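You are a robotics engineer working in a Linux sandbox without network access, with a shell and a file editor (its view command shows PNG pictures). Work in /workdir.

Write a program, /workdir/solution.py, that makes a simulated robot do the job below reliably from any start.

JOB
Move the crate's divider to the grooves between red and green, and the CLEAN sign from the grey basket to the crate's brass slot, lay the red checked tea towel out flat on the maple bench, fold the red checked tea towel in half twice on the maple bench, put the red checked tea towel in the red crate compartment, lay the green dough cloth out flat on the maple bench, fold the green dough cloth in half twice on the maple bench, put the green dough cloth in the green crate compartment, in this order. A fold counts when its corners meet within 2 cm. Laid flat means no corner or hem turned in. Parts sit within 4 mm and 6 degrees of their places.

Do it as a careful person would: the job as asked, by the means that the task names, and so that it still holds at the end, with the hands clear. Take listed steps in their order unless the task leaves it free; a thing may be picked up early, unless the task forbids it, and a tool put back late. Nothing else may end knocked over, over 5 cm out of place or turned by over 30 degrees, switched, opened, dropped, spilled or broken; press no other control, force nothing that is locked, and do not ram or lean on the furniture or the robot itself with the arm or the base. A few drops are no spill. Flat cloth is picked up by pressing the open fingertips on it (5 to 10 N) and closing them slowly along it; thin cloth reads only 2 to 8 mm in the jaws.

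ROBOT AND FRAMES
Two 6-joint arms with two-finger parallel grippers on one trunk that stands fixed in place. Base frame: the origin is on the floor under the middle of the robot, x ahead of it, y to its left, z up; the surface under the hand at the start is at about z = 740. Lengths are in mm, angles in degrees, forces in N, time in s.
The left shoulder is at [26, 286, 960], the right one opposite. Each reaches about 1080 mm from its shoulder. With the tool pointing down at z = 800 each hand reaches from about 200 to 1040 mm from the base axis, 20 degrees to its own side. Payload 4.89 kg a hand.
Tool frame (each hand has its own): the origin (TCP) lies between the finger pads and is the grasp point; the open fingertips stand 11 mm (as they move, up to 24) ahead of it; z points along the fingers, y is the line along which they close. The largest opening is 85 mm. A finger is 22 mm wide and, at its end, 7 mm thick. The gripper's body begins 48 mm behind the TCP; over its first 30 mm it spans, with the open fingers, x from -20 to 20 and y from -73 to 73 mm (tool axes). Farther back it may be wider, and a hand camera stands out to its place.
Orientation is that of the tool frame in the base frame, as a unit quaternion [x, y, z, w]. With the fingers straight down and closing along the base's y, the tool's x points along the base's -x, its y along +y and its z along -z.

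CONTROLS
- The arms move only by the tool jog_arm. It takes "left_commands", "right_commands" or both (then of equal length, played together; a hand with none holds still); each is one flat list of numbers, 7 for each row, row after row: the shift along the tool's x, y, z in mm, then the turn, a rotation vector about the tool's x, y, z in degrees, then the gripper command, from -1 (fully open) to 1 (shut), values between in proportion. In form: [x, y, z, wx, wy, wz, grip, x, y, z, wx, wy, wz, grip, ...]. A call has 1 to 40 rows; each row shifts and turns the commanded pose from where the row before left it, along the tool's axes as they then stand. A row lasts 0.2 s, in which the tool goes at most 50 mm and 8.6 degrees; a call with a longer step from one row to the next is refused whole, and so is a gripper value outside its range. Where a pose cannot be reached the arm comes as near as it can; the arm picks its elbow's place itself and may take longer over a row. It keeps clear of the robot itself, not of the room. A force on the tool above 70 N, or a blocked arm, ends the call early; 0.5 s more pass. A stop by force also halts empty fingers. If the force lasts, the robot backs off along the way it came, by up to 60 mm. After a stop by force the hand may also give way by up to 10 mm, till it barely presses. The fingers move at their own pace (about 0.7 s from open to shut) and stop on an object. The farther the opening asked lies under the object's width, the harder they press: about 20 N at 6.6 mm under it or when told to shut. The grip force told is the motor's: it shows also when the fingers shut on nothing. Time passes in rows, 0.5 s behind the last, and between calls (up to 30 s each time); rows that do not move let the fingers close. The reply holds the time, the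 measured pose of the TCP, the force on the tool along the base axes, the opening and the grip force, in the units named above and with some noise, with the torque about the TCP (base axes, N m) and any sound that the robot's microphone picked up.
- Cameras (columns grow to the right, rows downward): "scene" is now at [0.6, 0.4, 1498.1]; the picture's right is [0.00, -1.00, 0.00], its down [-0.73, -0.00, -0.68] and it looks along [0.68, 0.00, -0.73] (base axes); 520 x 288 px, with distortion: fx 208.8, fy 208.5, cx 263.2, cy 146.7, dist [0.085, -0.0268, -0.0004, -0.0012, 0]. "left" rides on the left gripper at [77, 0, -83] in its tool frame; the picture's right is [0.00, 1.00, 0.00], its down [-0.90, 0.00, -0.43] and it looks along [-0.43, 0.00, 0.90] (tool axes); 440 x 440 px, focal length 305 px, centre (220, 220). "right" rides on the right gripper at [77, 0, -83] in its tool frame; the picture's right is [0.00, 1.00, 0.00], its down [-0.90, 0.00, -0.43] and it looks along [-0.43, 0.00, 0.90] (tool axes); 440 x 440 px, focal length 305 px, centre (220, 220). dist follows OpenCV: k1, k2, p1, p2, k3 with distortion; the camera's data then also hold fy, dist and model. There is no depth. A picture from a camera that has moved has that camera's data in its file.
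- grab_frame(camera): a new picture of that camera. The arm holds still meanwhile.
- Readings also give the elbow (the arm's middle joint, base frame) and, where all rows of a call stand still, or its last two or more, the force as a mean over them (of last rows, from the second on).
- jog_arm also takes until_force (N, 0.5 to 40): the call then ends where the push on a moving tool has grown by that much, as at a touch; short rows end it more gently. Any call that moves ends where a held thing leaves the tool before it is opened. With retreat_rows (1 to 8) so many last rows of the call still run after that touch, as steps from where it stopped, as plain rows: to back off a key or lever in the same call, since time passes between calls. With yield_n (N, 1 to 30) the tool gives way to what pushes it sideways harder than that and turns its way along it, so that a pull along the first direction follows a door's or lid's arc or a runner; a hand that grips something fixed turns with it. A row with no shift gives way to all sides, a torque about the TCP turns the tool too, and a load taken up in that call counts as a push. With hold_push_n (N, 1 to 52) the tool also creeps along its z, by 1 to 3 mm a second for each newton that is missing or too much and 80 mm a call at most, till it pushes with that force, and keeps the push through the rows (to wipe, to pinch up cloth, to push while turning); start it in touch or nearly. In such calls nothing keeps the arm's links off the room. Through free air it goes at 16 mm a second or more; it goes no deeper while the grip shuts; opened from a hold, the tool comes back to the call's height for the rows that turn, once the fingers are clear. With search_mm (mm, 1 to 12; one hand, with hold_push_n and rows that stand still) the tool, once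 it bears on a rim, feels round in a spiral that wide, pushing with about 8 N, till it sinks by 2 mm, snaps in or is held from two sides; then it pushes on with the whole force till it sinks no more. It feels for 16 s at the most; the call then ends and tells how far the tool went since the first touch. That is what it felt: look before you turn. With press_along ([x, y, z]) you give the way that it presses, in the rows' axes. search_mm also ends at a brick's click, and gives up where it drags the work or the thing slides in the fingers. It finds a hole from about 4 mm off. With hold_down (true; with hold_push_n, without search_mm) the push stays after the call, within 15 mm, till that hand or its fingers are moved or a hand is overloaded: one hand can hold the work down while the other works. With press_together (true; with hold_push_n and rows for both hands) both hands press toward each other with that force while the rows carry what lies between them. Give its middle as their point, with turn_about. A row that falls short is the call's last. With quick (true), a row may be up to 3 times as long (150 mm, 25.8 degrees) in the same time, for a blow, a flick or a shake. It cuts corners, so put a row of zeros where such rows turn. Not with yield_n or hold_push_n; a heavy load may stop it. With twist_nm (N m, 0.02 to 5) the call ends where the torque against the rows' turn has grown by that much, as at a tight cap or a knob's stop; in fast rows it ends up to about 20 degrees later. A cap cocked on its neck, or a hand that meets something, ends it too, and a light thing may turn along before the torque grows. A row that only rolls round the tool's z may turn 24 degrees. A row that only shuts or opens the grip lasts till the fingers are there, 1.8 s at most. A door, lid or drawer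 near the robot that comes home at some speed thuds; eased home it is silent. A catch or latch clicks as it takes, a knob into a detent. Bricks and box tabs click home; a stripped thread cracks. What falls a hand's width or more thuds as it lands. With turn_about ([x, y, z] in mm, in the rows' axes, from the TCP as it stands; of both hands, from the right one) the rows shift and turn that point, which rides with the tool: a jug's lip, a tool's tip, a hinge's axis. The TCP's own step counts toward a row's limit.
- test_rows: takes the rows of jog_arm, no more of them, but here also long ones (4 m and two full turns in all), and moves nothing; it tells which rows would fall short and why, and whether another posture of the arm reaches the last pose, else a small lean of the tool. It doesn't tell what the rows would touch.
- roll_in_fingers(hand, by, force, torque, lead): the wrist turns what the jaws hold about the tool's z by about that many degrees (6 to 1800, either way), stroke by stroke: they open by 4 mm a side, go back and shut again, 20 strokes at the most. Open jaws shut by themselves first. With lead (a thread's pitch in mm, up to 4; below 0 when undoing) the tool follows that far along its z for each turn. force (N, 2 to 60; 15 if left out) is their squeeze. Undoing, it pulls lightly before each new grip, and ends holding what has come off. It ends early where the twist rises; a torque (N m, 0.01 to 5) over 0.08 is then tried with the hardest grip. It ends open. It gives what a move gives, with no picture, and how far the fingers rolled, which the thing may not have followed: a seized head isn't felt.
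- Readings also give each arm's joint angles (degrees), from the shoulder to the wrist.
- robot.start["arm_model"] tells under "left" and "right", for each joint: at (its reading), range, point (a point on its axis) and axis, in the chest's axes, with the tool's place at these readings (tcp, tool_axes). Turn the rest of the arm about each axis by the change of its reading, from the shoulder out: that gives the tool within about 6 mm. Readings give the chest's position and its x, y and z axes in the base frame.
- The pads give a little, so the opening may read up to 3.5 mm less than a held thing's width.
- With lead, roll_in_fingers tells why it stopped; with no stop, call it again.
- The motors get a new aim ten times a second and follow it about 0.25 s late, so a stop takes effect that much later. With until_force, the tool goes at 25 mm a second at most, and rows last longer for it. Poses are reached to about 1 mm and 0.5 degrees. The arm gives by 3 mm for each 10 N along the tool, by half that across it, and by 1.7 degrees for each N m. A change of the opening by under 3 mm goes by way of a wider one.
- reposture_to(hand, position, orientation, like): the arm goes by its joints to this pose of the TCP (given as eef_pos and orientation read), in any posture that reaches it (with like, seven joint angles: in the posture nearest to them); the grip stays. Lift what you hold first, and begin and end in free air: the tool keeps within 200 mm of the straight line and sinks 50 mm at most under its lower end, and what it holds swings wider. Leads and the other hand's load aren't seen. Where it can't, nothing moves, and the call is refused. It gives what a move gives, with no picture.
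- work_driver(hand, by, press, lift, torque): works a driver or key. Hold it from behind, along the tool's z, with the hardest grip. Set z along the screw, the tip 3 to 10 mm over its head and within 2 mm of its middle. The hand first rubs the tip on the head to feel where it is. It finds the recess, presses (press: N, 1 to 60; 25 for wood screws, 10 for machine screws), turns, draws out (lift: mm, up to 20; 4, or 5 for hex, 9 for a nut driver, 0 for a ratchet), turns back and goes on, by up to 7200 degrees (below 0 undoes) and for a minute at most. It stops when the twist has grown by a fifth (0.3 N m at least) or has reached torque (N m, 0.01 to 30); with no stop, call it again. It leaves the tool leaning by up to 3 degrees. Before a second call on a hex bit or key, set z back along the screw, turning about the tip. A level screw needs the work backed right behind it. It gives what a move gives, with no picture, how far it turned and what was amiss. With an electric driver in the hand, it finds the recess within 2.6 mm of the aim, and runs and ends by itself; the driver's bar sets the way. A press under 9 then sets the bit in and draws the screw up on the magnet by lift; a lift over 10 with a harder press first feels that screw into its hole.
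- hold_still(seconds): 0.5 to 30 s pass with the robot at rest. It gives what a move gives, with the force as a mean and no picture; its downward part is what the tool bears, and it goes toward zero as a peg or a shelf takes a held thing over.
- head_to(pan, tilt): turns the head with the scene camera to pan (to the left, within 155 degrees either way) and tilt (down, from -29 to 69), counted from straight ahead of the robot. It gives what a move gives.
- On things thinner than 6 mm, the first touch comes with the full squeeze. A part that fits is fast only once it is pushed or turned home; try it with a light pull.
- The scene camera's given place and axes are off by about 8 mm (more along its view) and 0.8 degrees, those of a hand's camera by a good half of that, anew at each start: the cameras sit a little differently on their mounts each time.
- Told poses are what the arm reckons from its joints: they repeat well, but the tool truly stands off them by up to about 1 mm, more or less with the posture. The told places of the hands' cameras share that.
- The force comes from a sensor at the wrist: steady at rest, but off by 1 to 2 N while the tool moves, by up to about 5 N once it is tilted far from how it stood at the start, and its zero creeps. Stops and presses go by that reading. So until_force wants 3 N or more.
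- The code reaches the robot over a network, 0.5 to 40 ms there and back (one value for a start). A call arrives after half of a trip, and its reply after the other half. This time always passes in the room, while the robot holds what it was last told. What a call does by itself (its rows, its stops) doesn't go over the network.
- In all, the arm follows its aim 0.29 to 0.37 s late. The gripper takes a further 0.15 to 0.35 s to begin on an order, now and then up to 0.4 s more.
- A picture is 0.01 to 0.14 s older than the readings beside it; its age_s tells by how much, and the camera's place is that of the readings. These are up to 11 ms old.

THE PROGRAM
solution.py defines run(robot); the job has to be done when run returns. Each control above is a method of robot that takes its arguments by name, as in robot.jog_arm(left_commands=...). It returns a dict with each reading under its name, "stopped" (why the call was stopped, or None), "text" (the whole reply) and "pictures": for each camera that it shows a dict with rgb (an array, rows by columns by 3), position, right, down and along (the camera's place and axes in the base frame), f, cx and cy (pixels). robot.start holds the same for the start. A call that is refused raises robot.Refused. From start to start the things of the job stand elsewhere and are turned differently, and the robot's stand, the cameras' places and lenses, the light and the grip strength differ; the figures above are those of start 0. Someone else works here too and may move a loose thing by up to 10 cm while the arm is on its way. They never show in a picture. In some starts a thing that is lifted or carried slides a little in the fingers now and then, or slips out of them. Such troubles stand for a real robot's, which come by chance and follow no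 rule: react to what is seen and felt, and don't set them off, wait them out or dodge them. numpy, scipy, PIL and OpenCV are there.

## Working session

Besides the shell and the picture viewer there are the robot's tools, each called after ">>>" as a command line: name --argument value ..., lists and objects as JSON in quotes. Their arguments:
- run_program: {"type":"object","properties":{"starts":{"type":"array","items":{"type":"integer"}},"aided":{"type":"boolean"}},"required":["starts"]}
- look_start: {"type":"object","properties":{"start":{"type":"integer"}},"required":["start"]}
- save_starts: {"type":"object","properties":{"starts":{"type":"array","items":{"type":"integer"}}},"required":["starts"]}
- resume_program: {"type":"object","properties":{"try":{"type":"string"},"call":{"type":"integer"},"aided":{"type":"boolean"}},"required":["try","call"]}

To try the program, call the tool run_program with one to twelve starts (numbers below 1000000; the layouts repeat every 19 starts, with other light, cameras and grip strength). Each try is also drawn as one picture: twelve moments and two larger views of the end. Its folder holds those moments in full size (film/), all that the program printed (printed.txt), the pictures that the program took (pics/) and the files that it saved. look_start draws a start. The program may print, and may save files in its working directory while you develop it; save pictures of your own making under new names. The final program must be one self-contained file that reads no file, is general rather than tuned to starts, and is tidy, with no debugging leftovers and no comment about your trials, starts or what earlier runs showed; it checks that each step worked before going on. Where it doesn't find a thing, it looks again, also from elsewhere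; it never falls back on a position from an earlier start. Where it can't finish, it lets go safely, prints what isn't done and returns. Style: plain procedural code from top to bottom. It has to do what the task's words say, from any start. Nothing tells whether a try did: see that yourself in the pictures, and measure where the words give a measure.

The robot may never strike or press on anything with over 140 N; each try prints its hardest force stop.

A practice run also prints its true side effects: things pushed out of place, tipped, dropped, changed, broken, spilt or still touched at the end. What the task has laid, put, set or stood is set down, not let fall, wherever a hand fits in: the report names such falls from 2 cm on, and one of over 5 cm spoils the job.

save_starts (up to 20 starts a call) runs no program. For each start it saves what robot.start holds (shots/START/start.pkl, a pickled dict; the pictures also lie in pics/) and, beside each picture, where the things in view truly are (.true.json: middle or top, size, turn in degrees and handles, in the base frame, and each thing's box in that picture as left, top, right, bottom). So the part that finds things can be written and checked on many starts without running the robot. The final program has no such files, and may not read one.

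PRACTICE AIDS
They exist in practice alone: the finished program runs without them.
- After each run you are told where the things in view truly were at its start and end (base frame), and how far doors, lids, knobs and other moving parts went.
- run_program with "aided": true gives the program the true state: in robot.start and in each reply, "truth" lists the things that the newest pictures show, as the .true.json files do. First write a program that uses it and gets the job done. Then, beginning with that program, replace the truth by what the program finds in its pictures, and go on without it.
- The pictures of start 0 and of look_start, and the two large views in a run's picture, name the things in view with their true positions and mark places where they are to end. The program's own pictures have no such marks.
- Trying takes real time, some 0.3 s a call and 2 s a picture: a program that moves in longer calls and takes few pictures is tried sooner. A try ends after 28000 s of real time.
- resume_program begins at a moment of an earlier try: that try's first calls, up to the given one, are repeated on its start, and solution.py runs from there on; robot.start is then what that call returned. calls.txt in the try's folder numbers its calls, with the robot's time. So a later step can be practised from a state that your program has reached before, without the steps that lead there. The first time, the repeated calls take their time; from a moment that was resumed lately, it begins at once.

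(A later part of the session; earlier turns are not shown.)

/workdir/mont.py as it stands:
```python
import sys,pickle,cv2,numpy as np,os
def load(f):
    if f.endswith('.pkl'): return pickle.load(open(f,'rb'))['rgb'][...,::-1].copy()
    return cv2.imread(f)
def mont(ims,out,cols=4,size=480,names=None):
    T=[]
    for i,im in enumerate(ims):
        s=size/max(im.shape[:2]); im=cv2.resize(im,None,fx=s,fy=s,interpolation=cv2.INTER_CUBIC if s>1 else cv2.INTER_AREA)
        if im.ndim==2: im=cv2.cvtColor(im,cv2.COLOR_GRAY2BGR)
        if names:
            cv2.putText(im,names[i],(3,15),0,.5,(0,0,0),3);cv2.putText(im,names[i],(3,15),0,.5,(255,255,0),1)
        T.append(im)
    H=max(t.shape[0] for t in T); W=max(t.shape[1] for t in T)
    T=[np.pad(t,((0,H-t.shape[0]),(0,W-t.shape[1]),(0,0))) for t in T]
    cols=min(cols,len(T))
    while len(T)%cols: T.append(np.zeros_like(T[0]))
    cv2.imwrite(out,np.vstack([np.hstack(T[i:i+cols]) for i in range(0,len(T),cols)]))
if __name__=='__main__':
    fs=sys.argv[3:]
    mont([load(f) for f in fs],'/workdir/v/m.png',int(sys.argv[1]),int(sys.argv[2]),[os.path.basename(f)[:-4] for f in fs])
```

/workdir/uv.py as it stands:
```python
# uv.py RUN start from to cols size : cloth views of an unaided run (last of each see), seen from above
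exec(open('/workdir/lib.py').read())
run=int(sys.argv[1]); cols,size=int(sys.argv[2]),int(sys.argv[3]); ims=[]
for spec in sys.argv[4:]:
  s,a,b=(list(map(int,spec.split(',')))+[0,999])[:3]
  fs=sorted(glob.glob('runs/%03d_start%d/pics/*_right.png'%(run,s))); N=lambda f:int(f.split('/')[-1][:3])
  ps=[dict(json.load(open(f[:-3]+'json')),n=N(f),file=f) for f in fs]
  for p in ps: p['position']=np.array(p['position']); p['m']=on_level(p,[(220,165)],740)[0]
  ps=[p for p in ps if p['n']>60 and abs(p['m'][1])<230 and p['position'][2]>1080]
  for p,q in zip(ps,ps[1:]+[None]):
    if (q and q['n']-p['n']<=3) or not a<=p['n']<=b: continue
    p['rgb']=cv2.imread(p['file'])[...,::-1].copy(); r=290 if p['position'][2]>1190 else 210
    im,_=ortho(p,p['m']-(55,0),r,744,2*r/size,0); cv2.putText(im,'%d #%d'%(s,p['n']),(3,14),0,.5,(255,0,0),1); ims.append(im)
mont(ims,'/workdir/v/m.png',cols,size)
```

View /workdir/v/m.png

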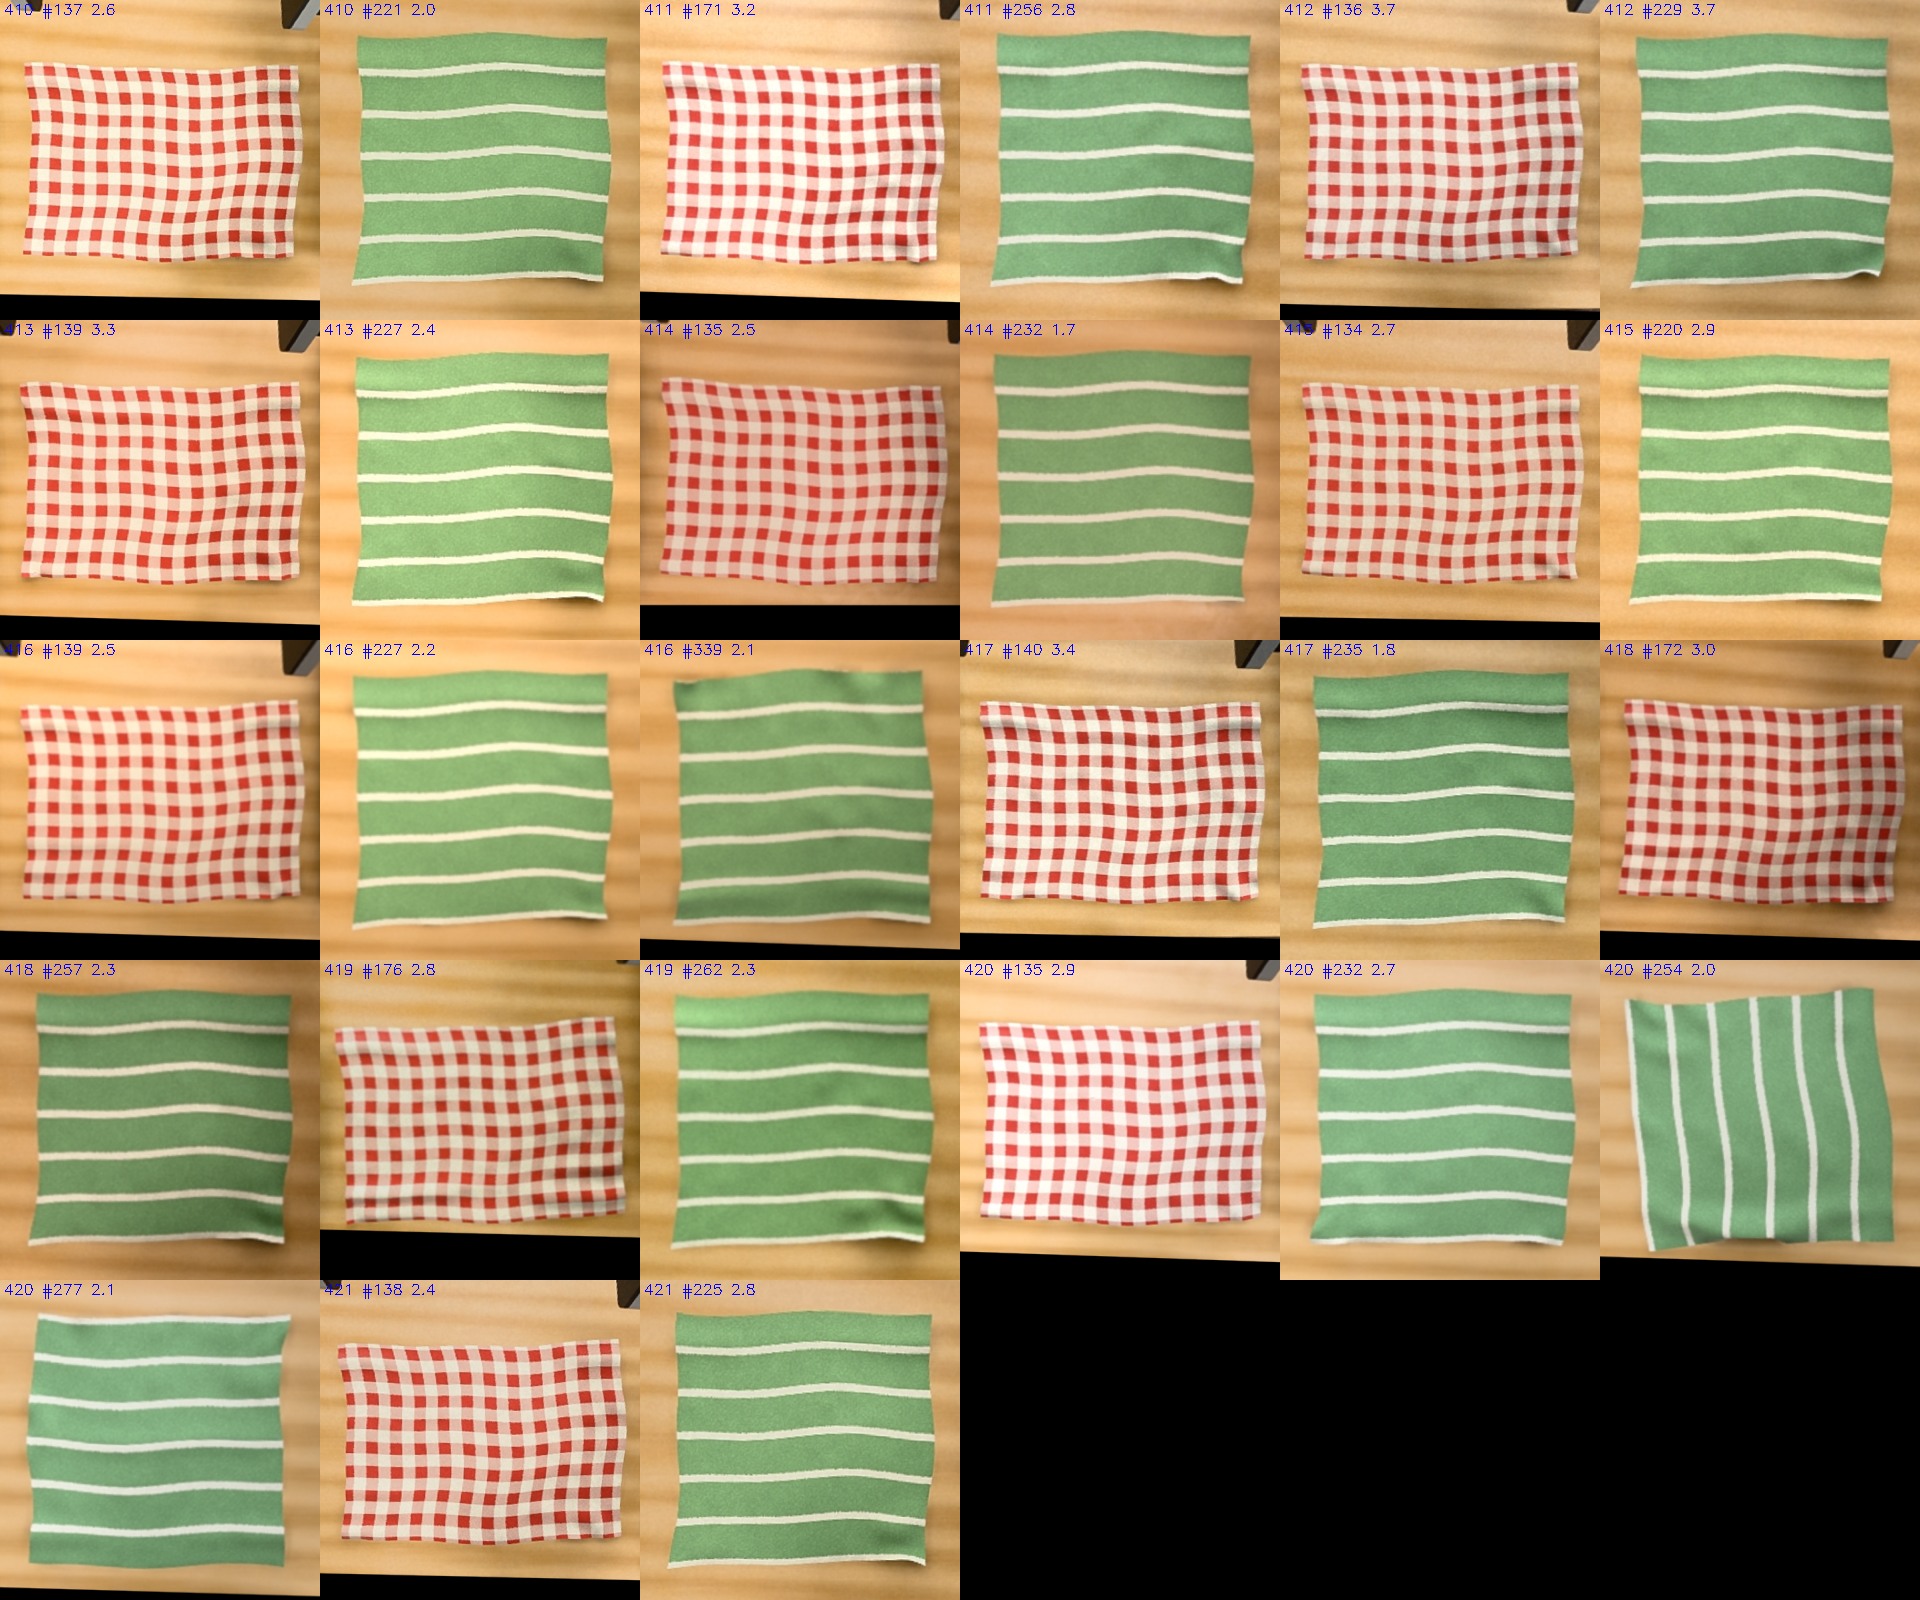

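```bash
cd /workdir; ls runs/080_start418/pics | grep png | head -40 | tr '\n' ' '; cat rp.py; cat src/d_fallen.py src/d_plates.py
```

```text
000_left.png 000_right.png 000_scene.png 002_scene.png 004_right.png 005_left.png 008_right.png 009_left.png 011_right.png 012_left.png 015_right.png 016_left.png 025_right.png 027_right.png 035_right.png 056_left.png 059_right.png 071_right.png 073_right.png 086_right.png 088_right.png 100_right.png 108_right.png 119_right.png 128_left.png 136_left.png 138_left.png 156_left.png 158_right.png 160_right.png 172_right.png 183_right.png 185_right.png 192_right.png 196_right.png 197_left.png 207_right.png 214_right.png 216_right.png 225_right.png # rp.py RUN cols size start,from,to ... : raw pictures of an unaided run
import sys,glob,cv2,numpy as np
from mont import mont
run,cols,size=map(int,sys.argv[1:4]); ims=[]
for spec in sys.argv[4:]:
    s,a,b=map(int,spec.split(','))
    for f in sorted(glob.glob('runs/%03d_start%d/pics/*.png'%(run,s))):
        n=f.split('/')[-1]
        if a<=int(n[:3])<=b: im=(255*(cv2.imread(f)/255.)**.8).astype(np.uint8); cv2.putText(im,'%d %s'%(s,n[:5]),(3,20),0,.7,(255,0,0),2); ims.append(im)
mont(ims,'/workdir/v/m.png',cols,size)


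# ---------------------------------------------------------------- recovering a plate that has slipped
# The place of a standing plate points the way it faces, that of a lying one to its top.

def paleness(picture, table):
    rgb = sample(picture, table)
    return np.uint8(np.clip(2.0 * rgb[..., 2] - 0.8 * rgb.max(axis=-1), 0, 255))


def lettering(picture, table):
    red = sample(picture, table)[..., 0]
    return 1 - (red + 20.0) / (cv2.morphologyEx(red, cv2.MORPH_CLOSE, np.ones((21, 21))) + 20.0)


def brownness(picture, table):
    red = hue(cv2.GaussianBlur(sample(picture, table), (0, 0), 1.5), REDNESS)
    red -= np.minimum(cv2.blur(red, (25, 25)) + 0.06, 0) / 2
    free = ~behind(picture, table, "basket") & (table[..., :2] > state["bench"] + 10).all(axis=-1)
    free |= within(local(state["crate"], table[..., :2]), (CRATE_ENDS[RED], CRATE_SIDE + CRATE_WALL))
    return np.uint8(np.interp(red, (-0.02, 0.06, 0.11, 0.2), (0, 240, 240, 0)) * free)


SIGN = {"half": np.array([35.0, 30.0]), "body": 70, "fill": 1.0,
        "shade": paleness, "mark": lettering, "marked": (15, 0)}
DIVIDER = {"half": np.array([33.0, 118.0]), "body": 45, "fill": 0.78,
           "shade": brownness, "mark": brownness, "marked": (-23, 75)}
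FINE = 0.75


def patches(image, table, least, most):
    """Middle, heading across, sides and area of each bright patch of an image, at any level, with an area in a range."""
    for level in range(20, 240, 4):
        for cells in cv2.findContours(np.uint8(image > level), cv2.RETR_LIST, cv2.CHAIN_APPROX_SIMPLE)[0]:
            if least < cv2.contourArea(cells) * FINE ** 2 < most and 30 < cells.min() and cells.max() < len(image) - 30:
                outline = table[cells[:, 0, 1], cells[:, 0, 0], :2].astype(np.float32)
                middle, sides, angle = cv2.minAreaRect(outline)
                if np.median(image[cv2.fillPoly(np.zeros_like(image), [cells], 1) > 0]) > level + 8:
                    yield at(middle, angle + 90 * (sides[0] > sides[1])), np.sort(sides), area(outline)


def lying_in(picture, plate, middle):
    """Place at which a plate lies flat, or None. The lettering, or the divider's wide foot, tells the way round."""
    def marking(place):
        band = world(place, np.add(plate["marked"], list(itertools.product(range(-4, 5), range(-19, 20)))))
        return mark[tuple(np.int32((band - table[0, 0, :2]) / FINE).T)].mean()

    table, size = grid(middle, 270, FLOOR, FINE), np.sort(2 * plate["half"])
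    shade, mark = plate["shade"](picture, table), plate["mark"](picture, table)
    face = cv2.morphologyEx(cv2.medianBlur(shade, 5), cv2.MORPH_OPEN, np.ones((5, 5)))
    options = [(0.3, None)]
    for place, sides, extent in patches(face, table, *size.prod() * plate["fill"] * np.array([0.66, 1.3])):
        blank, marked = sorted((place + (0, 0, spin + 90 * (plate is SIGN)) for spin in (0, 180)), key=marking)
        if marking(marked) > 0.01 + 1.3 * marking(blank):
            options.append((abs(extent / sides.prod() - plate["fill"]) + np.abs(sides / size - 1).sum() / 3, marked))
    return min(options, key=lambda option: option[0])[1]


def standing_in(picture, plate, middle):
    """Place at which a plate stands outside the middle grooves, showing there at each of its heights, or None."""
    tables = [grid(middle, 270, BENCH + part * plate["body"], FINE) for part in (0.96, 0.6, 0.35)]
    shades = [cv2.medianBlur(plate["shade"](picture, table), 3) for table in tables]
    options, length = [(0.4, None)], 2 * plate["half"][1]
    for place, sides, extent in patches(np.min(shades, axis=0), tables[0], 2 * length, 20 * length):
        top = shades[0][tuple(np.int32((place[:2] - tables[0][0, 0, :2]) / FINE))]
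        if (top > 1.2 * np.percentile(shades[0], 80) and (place[:2] > state["bench"]).all()
                and not within(local(state["crate"], place[:2]), (STRIP, CRATE_SIDE))):
            options.append((plate["fill"] - extent / sides.prod() + 2 * abs(sides[1] / length - 1), place))
    return min(options, key=lambda option: option[0])[1]


def find_plate(plate, middles):
    """Look round about some places for a plate, and again from close by. Gives its place and whether it stands."""
    for middle in middles:
        picture = look("right", at(middle, BENCH), 430)
        for finder in (lying_in, standing_in):
            rough = finder(picture, plate, middle)
            if rough is not None:
                place = finder(look("right", at(world(rough, (30, 0)), BENCH), 250 + plate["half"][1], 20), plate, rough)
                if place is not None and gap(place[:2], rough[:2]) < 20:
                    return place, finder is standing_in
    return None, False


def ground_at(point):
    """Height of what a thing may rest on at a point."""
    if within(local(state["basket"], point[:2]), BASKET_HALF):
        return FLOOR + 25
    return FLOOR if within(local(state["crate"], point[:2]) + (12, 0), (188, CRATE_SIDE)) else BENCH


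def room_at(point):
    """Distance of a point from the nearest wall of the basket or of a compartment."""
    crate = np.abs(np.abs(local(state["crate"], point)) - (92, 0)) - (92, CRATE_SIDE)
    return min(abs(crate.max()), abs((np.abs(local(state["basket"], point)) - BASKET_HALF).max()))


def free_spot():
    """A place on the bare bench beside the crate, pointing away from the right arm."""
    spot = np.array([max(state["bench"][0] + 120, 520), state["crate"][1] + 300])
    return at(spot, bearing("right", spot))


def upright(xy, z, yaws):
    """Of some headings for the right hand's camera, that with which the arm stands best at a place."""
    return max(yaws, key=lambda yaw: spare("right", at(xy, z), tool(yaw)) - abs(wrap(yaw)) / 100)


def draw_clear(place):
    """Slide a lying plate away from the walls under the fingertips."""
    path = [place[:2]]
    for _ in range(6):
        path.append(max((path[-1] + 10 * way(angle) for angle in range(0, 360, 15)), key=room_at))
    settle_on({"right": (path[0], tool(upright(place, FLOOR, heading(path[3] - path[0]) + np.array([0, 180]))))}, 0, CRATE_RIM)
    press("right", 5)
    move({"right": [(at(point, pose("right")[0][2]), None, None) for point in path]}, speed=30, hold_push_n=5)


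def take_by_edges(point, facing, width):
    """Shut the fingers on two edges of a lying plate that are so far apart. Tells whether it is held."""
    settle_on({"right": (point, facing)}, width + 16, ground_at(point) + 5)
    press("right", 7)
    gather(["right"], width - 14, 7, 3)
    return abs(opening("right") - width) < 8


def shift_plate(plate, place, goal):
    """Carry a lying plate to a place on the bench."""
    spin, width = np.clip(wrap(goal[2] - place[2]), -150, 150), 2 * plate["half"].min()
    yaw = max(place[2] + 90 * (plate is DIVIDER) + np.array([0, 180]), key=lambda yaw: min(
        spare("right", at(place, FLOOR), tool(yaw)), spare("right", at(goal, FLOOR), tool(yaw + spin))))
    if take_by_edges(place[:2], tool(yaw), width):
        rise("right", BASKET_RIM + 45)
        travel({"right": (at(goal, BENCH + 40), tool(yaw + spin))}, height=BASKET_RIM + 45)
        lower("right", BENCH + tips_ahead(width), 4)
    set_jaws({"right": width + 16}, rest=0)


def raise_sign(place):
    """Take the lying sign near its top and turn it up onto its bottom edge. Tells whether it was held until it stood."""
    half, width = SIGN["half"] * (1, 2)
    if take_by_edges(world(place, (half - 11, 0)), tool(place[2], -50), width):
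        (position, facing), quarter = pose("right"), leaning(90, place[2])
        position = at(place, BENCH) + quarter @ (position - at(world(place, (-half, 0)), BENCH + 2.5))
        travel({"right": (position + UP * 6, quarter @ facing)}, height=BENCH + 115, rest=1)
        move({"right": [(position - UP * 6, None, None)]}, speed=5, until_force=4)
    held = abs(opening("right") - width) < 8
    set_jaws({"right": width + 16}, 4, 0)
    return held


def raise_divider(place):
    """Turn the lying divider upright in the air, where the left hand takes it to stand it on the bench."""
    width, passed = 2 * DIVIDER["half"][0], False
    middle, grip = at(world(place, (130, 0)), 980), at(way(place[2] + 90) * 72, 12)
    if take_by_edges(place[:2], tool(place[2] + 90), width):
        (position, facing), quarter = pose("right"), leaning(90, place[2])
        travel({"right": (middle + quarter @ (position - at(place, BENCH + 3)), quarter @ facing)}, height=middle[2])
        passed = abs(opening("right") - width) < 8 and take("left", middle + grip, tool(place[2] - 90), 30, 50)
        if not passed:
            travel({"right": (position + UP * 2, facing), "left": parked("left")}, height=middle[2])
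    set_jaws({"right": width + 16}, rest=0)
    if passed:
        move({"right": [(pose("right")[0] - at(way(place[2]) * 40, 0), None, None)]})
        travel({"right": parked("right")})
        travel({"left": (at(place, BENCH + width / 2 + 14) + grip, pose("left")[1])}, rest=1)
        lower("left", BENCH + width / 2 + grip[2] - 5)
        for jaws in (10, 30):
            set_jaws({"left": jaws}, rest=0)
        travel({"left": parked("left")})


def stand_plate(grip):
    """Stand a plate that is held at about some height squarely on the bench, so that it can be taken anew."""
    place = free_spot()
    travel({"right": (at(place, grip + 25), tool(place[2] - 90))}, height=grip + 90)
    lower("right", BENCH + TIPS + 5, 8)
    for width in (opening("right") + 3.5, 24):
        set_jaws({"right": width}, rest=0)


def recover(plate, middles):
    """Look for a plate and stand it on the bench if it lies flat. Gives the place where it stands, or None."""
    goal, likely = free_spot(), []
    for attempt in range(7):
        place, stands = find_plate(plate, likely + middles)
        if place is None or stands:
            return place
        likely = [place, goal]
        if room_at(place[:2]) < (50 if attempt else 65) and (plate is SIGN or abs(local(state["crate"], place[:2])[0]) > 90):
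            draw_clear(place)
        elif gap(place[:2], goal[:2]) > 40 or abs(wrap(place[2] - goal[2])) > 35:
            shift_plate(plate, place, goal)
            likely.reverse()
        elif plate is DIVIDER:
            raise_divider(place)
        elif raise_sign(place):
            return place
    return None


# ---------------------------------------------------------------- moving the divider

def hover(u, flip, z):
    """Hold the right hand over the crate and find the crate from there."""
    for _ in range(3):
        crate = state["crate"]
        travel({"right": (at(world(crate, (u, 0)), z), tool(crate[2] + flip))}, rest=3)
        place, _, share = fit([photo("right")], crate, crate_edges)
        if share > 0.25:
            state["crate"] = place
            return
        travel({"right": viewpoint("right", at(crate, 765), 520)}, rest=2)
        picture = photo("right")
        place = crate_in(picture, crate, 150)
        if place is not None:
            state["crate"] = fit([picture], place, crate_edges)[0]
    raise RuntimeError("the crate cannot be found")


def is_seated(top):
    """Let go of an upright plate and press on it lightly. Tells whether its top is where it should be."""
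    set_jaws({"right": 22}, rest=0)
    rise("right", top + TIPS + 40)
    set_jaws({"right": 0}, rest=0)
    z = lower("right", top + TIPS - 6, 5) - TIPS
    rise("right")
    return abs(z - top) < 3


def ease_divider_in(flip, grip):
    """Work the held divider into the grooves, first one lower corner and then the other. Tells whether it went down."""
    crate = state["crate"]

    def held(u, v, z, tilt, yaw):
        twist = turn(UP * yaw) @ turn(at(way(crate[2]) * -tilt, 0))
        corner = at(world(crate, (u, DIVIDER_HALF + v)), CRATE_RIM + z)
        return corner + twist @ at(way(crate[2] - 90) * DIVIDER_HALF, grip - FLOOR), twist @ tool(crate[2] + flip), None

    sway = [1, -1] * 3 + [0]
    first = [held(5 * side, -2.5, z, 4.5, 0) for side, z in zip(sway, np.linspace(-2, -10, 7))]
    shove = [held(u, v, -11, 4.5, 0) for u, v in ((2, 1), (-2, 4), (0, 6.5), (0, 5.5))]
    second = [held(0, 5.5, -11, tilt, yaw * side)
              for side, tilt, yaw in zip(sway, np.linspace(2.2, -0.8, 7), np.linspace(1.3, 3, 7))] + [held(0, 5.5, -15, 0, 0)]
    move({"right": [held(0, -2.5, 12, 4.5, 0)]}, speed=100)
    stopped = move({"right": first + shove + second}, speed=20, until_force=10)
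    return not stopped and lower("right", grip - 3, 12) < grip + 8


def regrip_divider(flip, grip):
    """Stand the held divider aslant in the crate and turn it loosely until the walls centre it. Tells whether they did."""
    yaw = state["crate"][2] + flip
    travel({"right": (at(world(state["crate"], (-87, 0)), grip + 55), tool(yaw + 35))}, height=grip + 90)
    if opening("right") < 2 or lower("right", grip - 6, 10) > grip + 12:
        return False
    set_jaws({"right": 9.5}, rest=0)
    lower("right", grip)
    move({"right": [(None, tool(yaw + slant), None) for slant in (*range(30, -6, -5), 2, 0)]})
    set_jaws({"right": 0}, rest=0)
    return True


def seat_divider(flip, grip, centred):
    """Put the held divider into the middle grooves. Tells whether it sits there."""
    for _ in range(3):
        if not (centred or regrip_divider(flip, grip)):
            break
        hover(0, flip, grip + 125)
        if opening("right") < 2 or ease_divider_in(flip, grip):
            return is_seated(DIVIDER_TOP)
        centred = False
    return False


def grooves(u):
    return at(world(state["crate"], (u, 0)), state["crate"][2])


def move_divider():
    slide("crate", state["aside"]["crate"])
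    grip = DIVIDER_TOP - 12
    for _ in range(10):
        in_end_grooves = not shows_red_end(find("crate"), state["crate"])
        state["divider"] = END_GROOVES if in_end_grooves else None
        found = grooves(END_GROOVES) if in_end_grooves else recover(DIVIDER, [grooves(-60), grooves(60), free_spot()])
        place = grooves(0) if found is None else found
        flip = upright(state["crate"], grip, state["crate"][2] + np.array([90, -90])) - state["crate"][2]
        yaw = min(place[2] + np.array([90, -90]), key=lambda yaw: abs(wrap(yaw - state["crate"][2] - flip)))
        if take("right", at(place, grip + ground_at(place) - FLOOR), tool(yaw), 22, 42):
            move({"right": [(at(pose("right")[0], grip + 55), None, None)]}, speed=60)
            state["divider"] = None
            if found is not None and seat_divider(flip, grip, in_end_grooves):
                state["divider"] = 0
                return
            if opening("right") > 2:
                stand_plate(grip)
    raise RuntimeError("the divider does not go into the grooves")


# ---------------------------------------------------------------- moving the sign

SIGN_GRIP = SIGN_TOP + 6


def sign_top_in(picture, place, top):
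    """Middle of the sign's top edge near a place, or None."""
    table = np.array([[at(world(place, (u, v)), top) for v in np.arange(-45, 45.1, 0.25)] for u in np.arange(-8, 8.1, 0.25)])
    pale = sample(picture, table).min(axis=-1).astype(np.float32)
    stencil = np.pad(np.ones((17, 241), np.float32), ((10, 10), (24, 24)))
    score = cv2.matchTemplate(pale, stencil, cv2.TM_CCOEFF_NORMED)
    row, column = np.unravel_index(score.argmax(), score.shape)
    return table[row + 18, column + 144, :2] if score.max() > 0.5 else None


def take_sign(place, ground):
    """Look at the standing sign from above and take it. Tells whether it is held."""
    facing, grip = tool(place[2] - 90), SIGN_GRIP + ground - FLOOR
    travel({"left": (at((640, 450), 1280), tool()), "right": (at(world(place, (0, -25)), grip + 85), facing)}, OPEN, rest=2)
    spot = sign_top_in(photo("right"), place, SIGN_TOP + ground - FLOOR)
    return spot is not None and take("right", at(spot, grip), facing, 24, 25)


def retake_sign():
    """Take the sign from wherever it has got to. Tells whether it is held."""
    place = recover(SIGN, [free_spot(), grooves(SLOT - 40), pocket() + (30, -70, 0), free_spot() + (250, 0, 0),
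                           grooves(-100), state["basket"]])
    if place is not None:
        place[2] = upright(place, SIGN_GRIP, place[2] + np.array([90, -90])) + 90
        if take_sign(place, ground_at(place)):
            return True
    find("crate")
    find("basket")
    travel({"left": parked("left")})
    return take_sign(pocket(), FLOOR) or take_sign(grooves(SLOT), FLOOR)


def pocket():
    return at(world(state["basket"], (POCKET, 0)), state["basket"][2])


def carry_sign():
    """Lift the sign and carry it to the slot, keeping over the bare bench. Tells whether it got there."""
    move({"right": [(pose("right")[0] + UP * 55, None, None)]}, speed=60)
    basket, crate = state["basket"], state["crate"]
    route = [(world(basket, (POCKET + 5, 190)), basket[2]), (world(crate, (SLOT + 10, 0)) + (0, 200), crate[2])]
    for point, yaw in route[int(pose("right")[0][1] < basket[1] - 100):]:
        travel({"right": (at(point, CLEAR), tool(yaw - 90))})
        if opening("right") < 1:
            return False
    hover(SLOT, -90, SIGN_GRIP + 120)
    return True


def feel_sign_in():
    """Set the held sign down into the brass slot, trying places round about where it meets the rim."""
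    crate = state["crate"]
    offsets = sorted(itertools.product((0, 1.4, -1.4, 2.8), (0, 2, -2, 4, -4)), key=lambda o: np.hypot(1.8 * o[0], o[1]))
    for offset in offsets[:13]:
        move({"right": [(at(pose("right")[0], SIGN_GRIP + 56), None, None),
                        (at(world(crate, np.add((SLOT, 0), offset)), SIGN_GRIP + 56), tool(crate[2] - 90), None)]}, 100, rest=1)
        if opening("right") < 1:
            break
        if lower("right", SIGN_GRIP - 2, 7) < SIGN_GRIP + 22:
            return True
    return False


def move_sign():
    goal = state["aside"]["basket"].copy()
    goal[0] = max(goal[0], state["bench"][0] + 270)
    while spare("right", at(world(goal, (POCKET, -40)), SIGN_GRIP + 110), tool(90)) < 10 and goal[1] > 0:
        goal[1] -= 20
    slide("basket", goal)
    for attempt in range(10):
        if (retake_sign() if attempt else take_sign(pocket(), FLOOR)) and carry_sign():
            if not feel_sign_in() and opening("right") > 1:
                stand_plate(SIGN_GRIP)
            elif is_seated(SIGN_TOP):
                return
    raise RuntimeError("the sign does not go into the slot")
```

View /workdir/runs/080_start418/film.png

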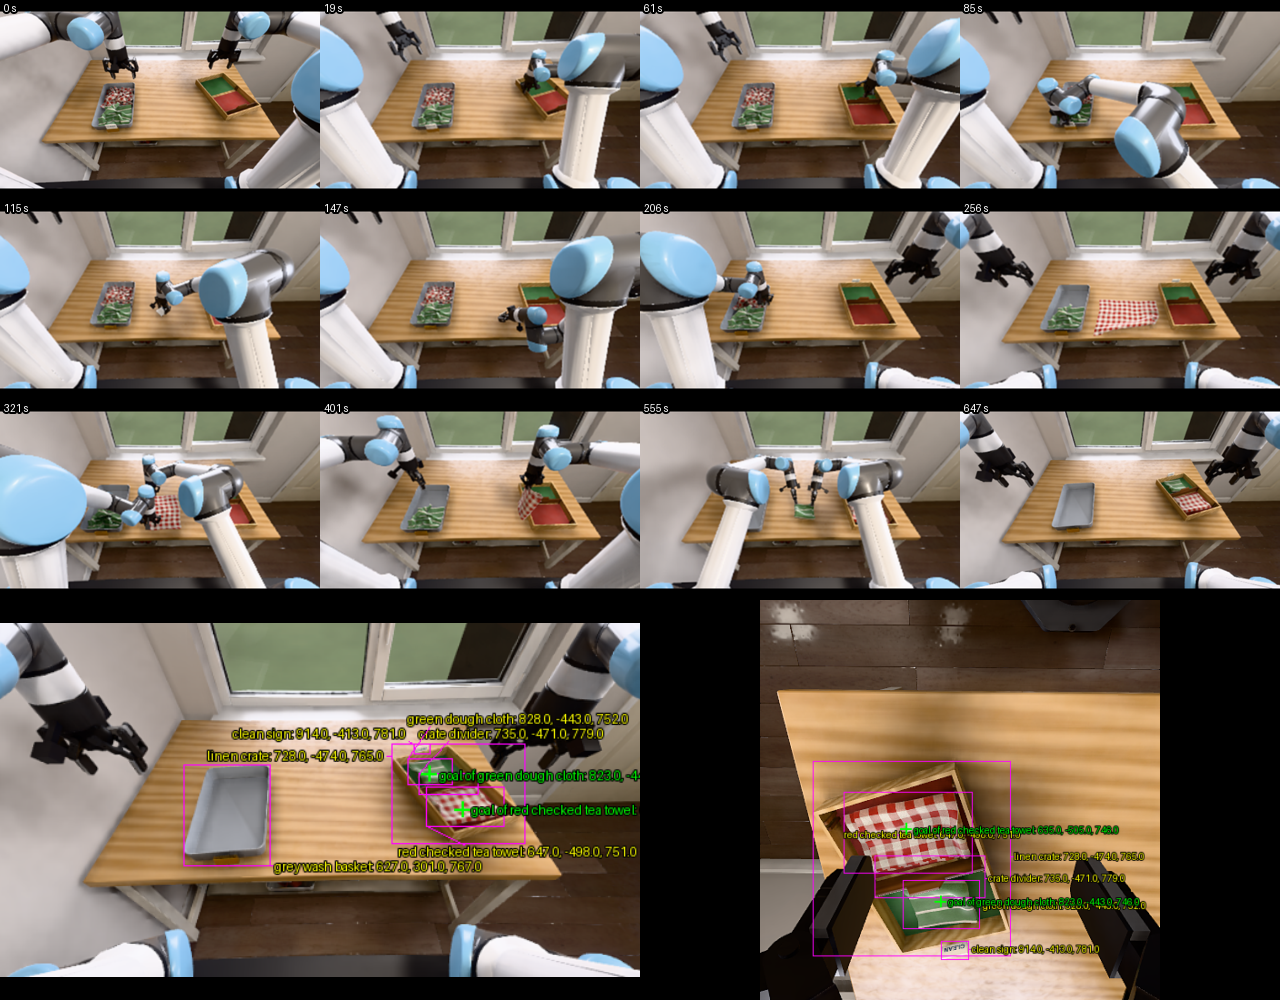

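```bash
cd /workdir && python3 rp.py 80 10 190 411,25,115 418,59,120 419,25,135 && cp v/m.png v/m2.png && python3 uv.py 80 7 270 416,227,400 420,232,330
```

```text
(no output)
```

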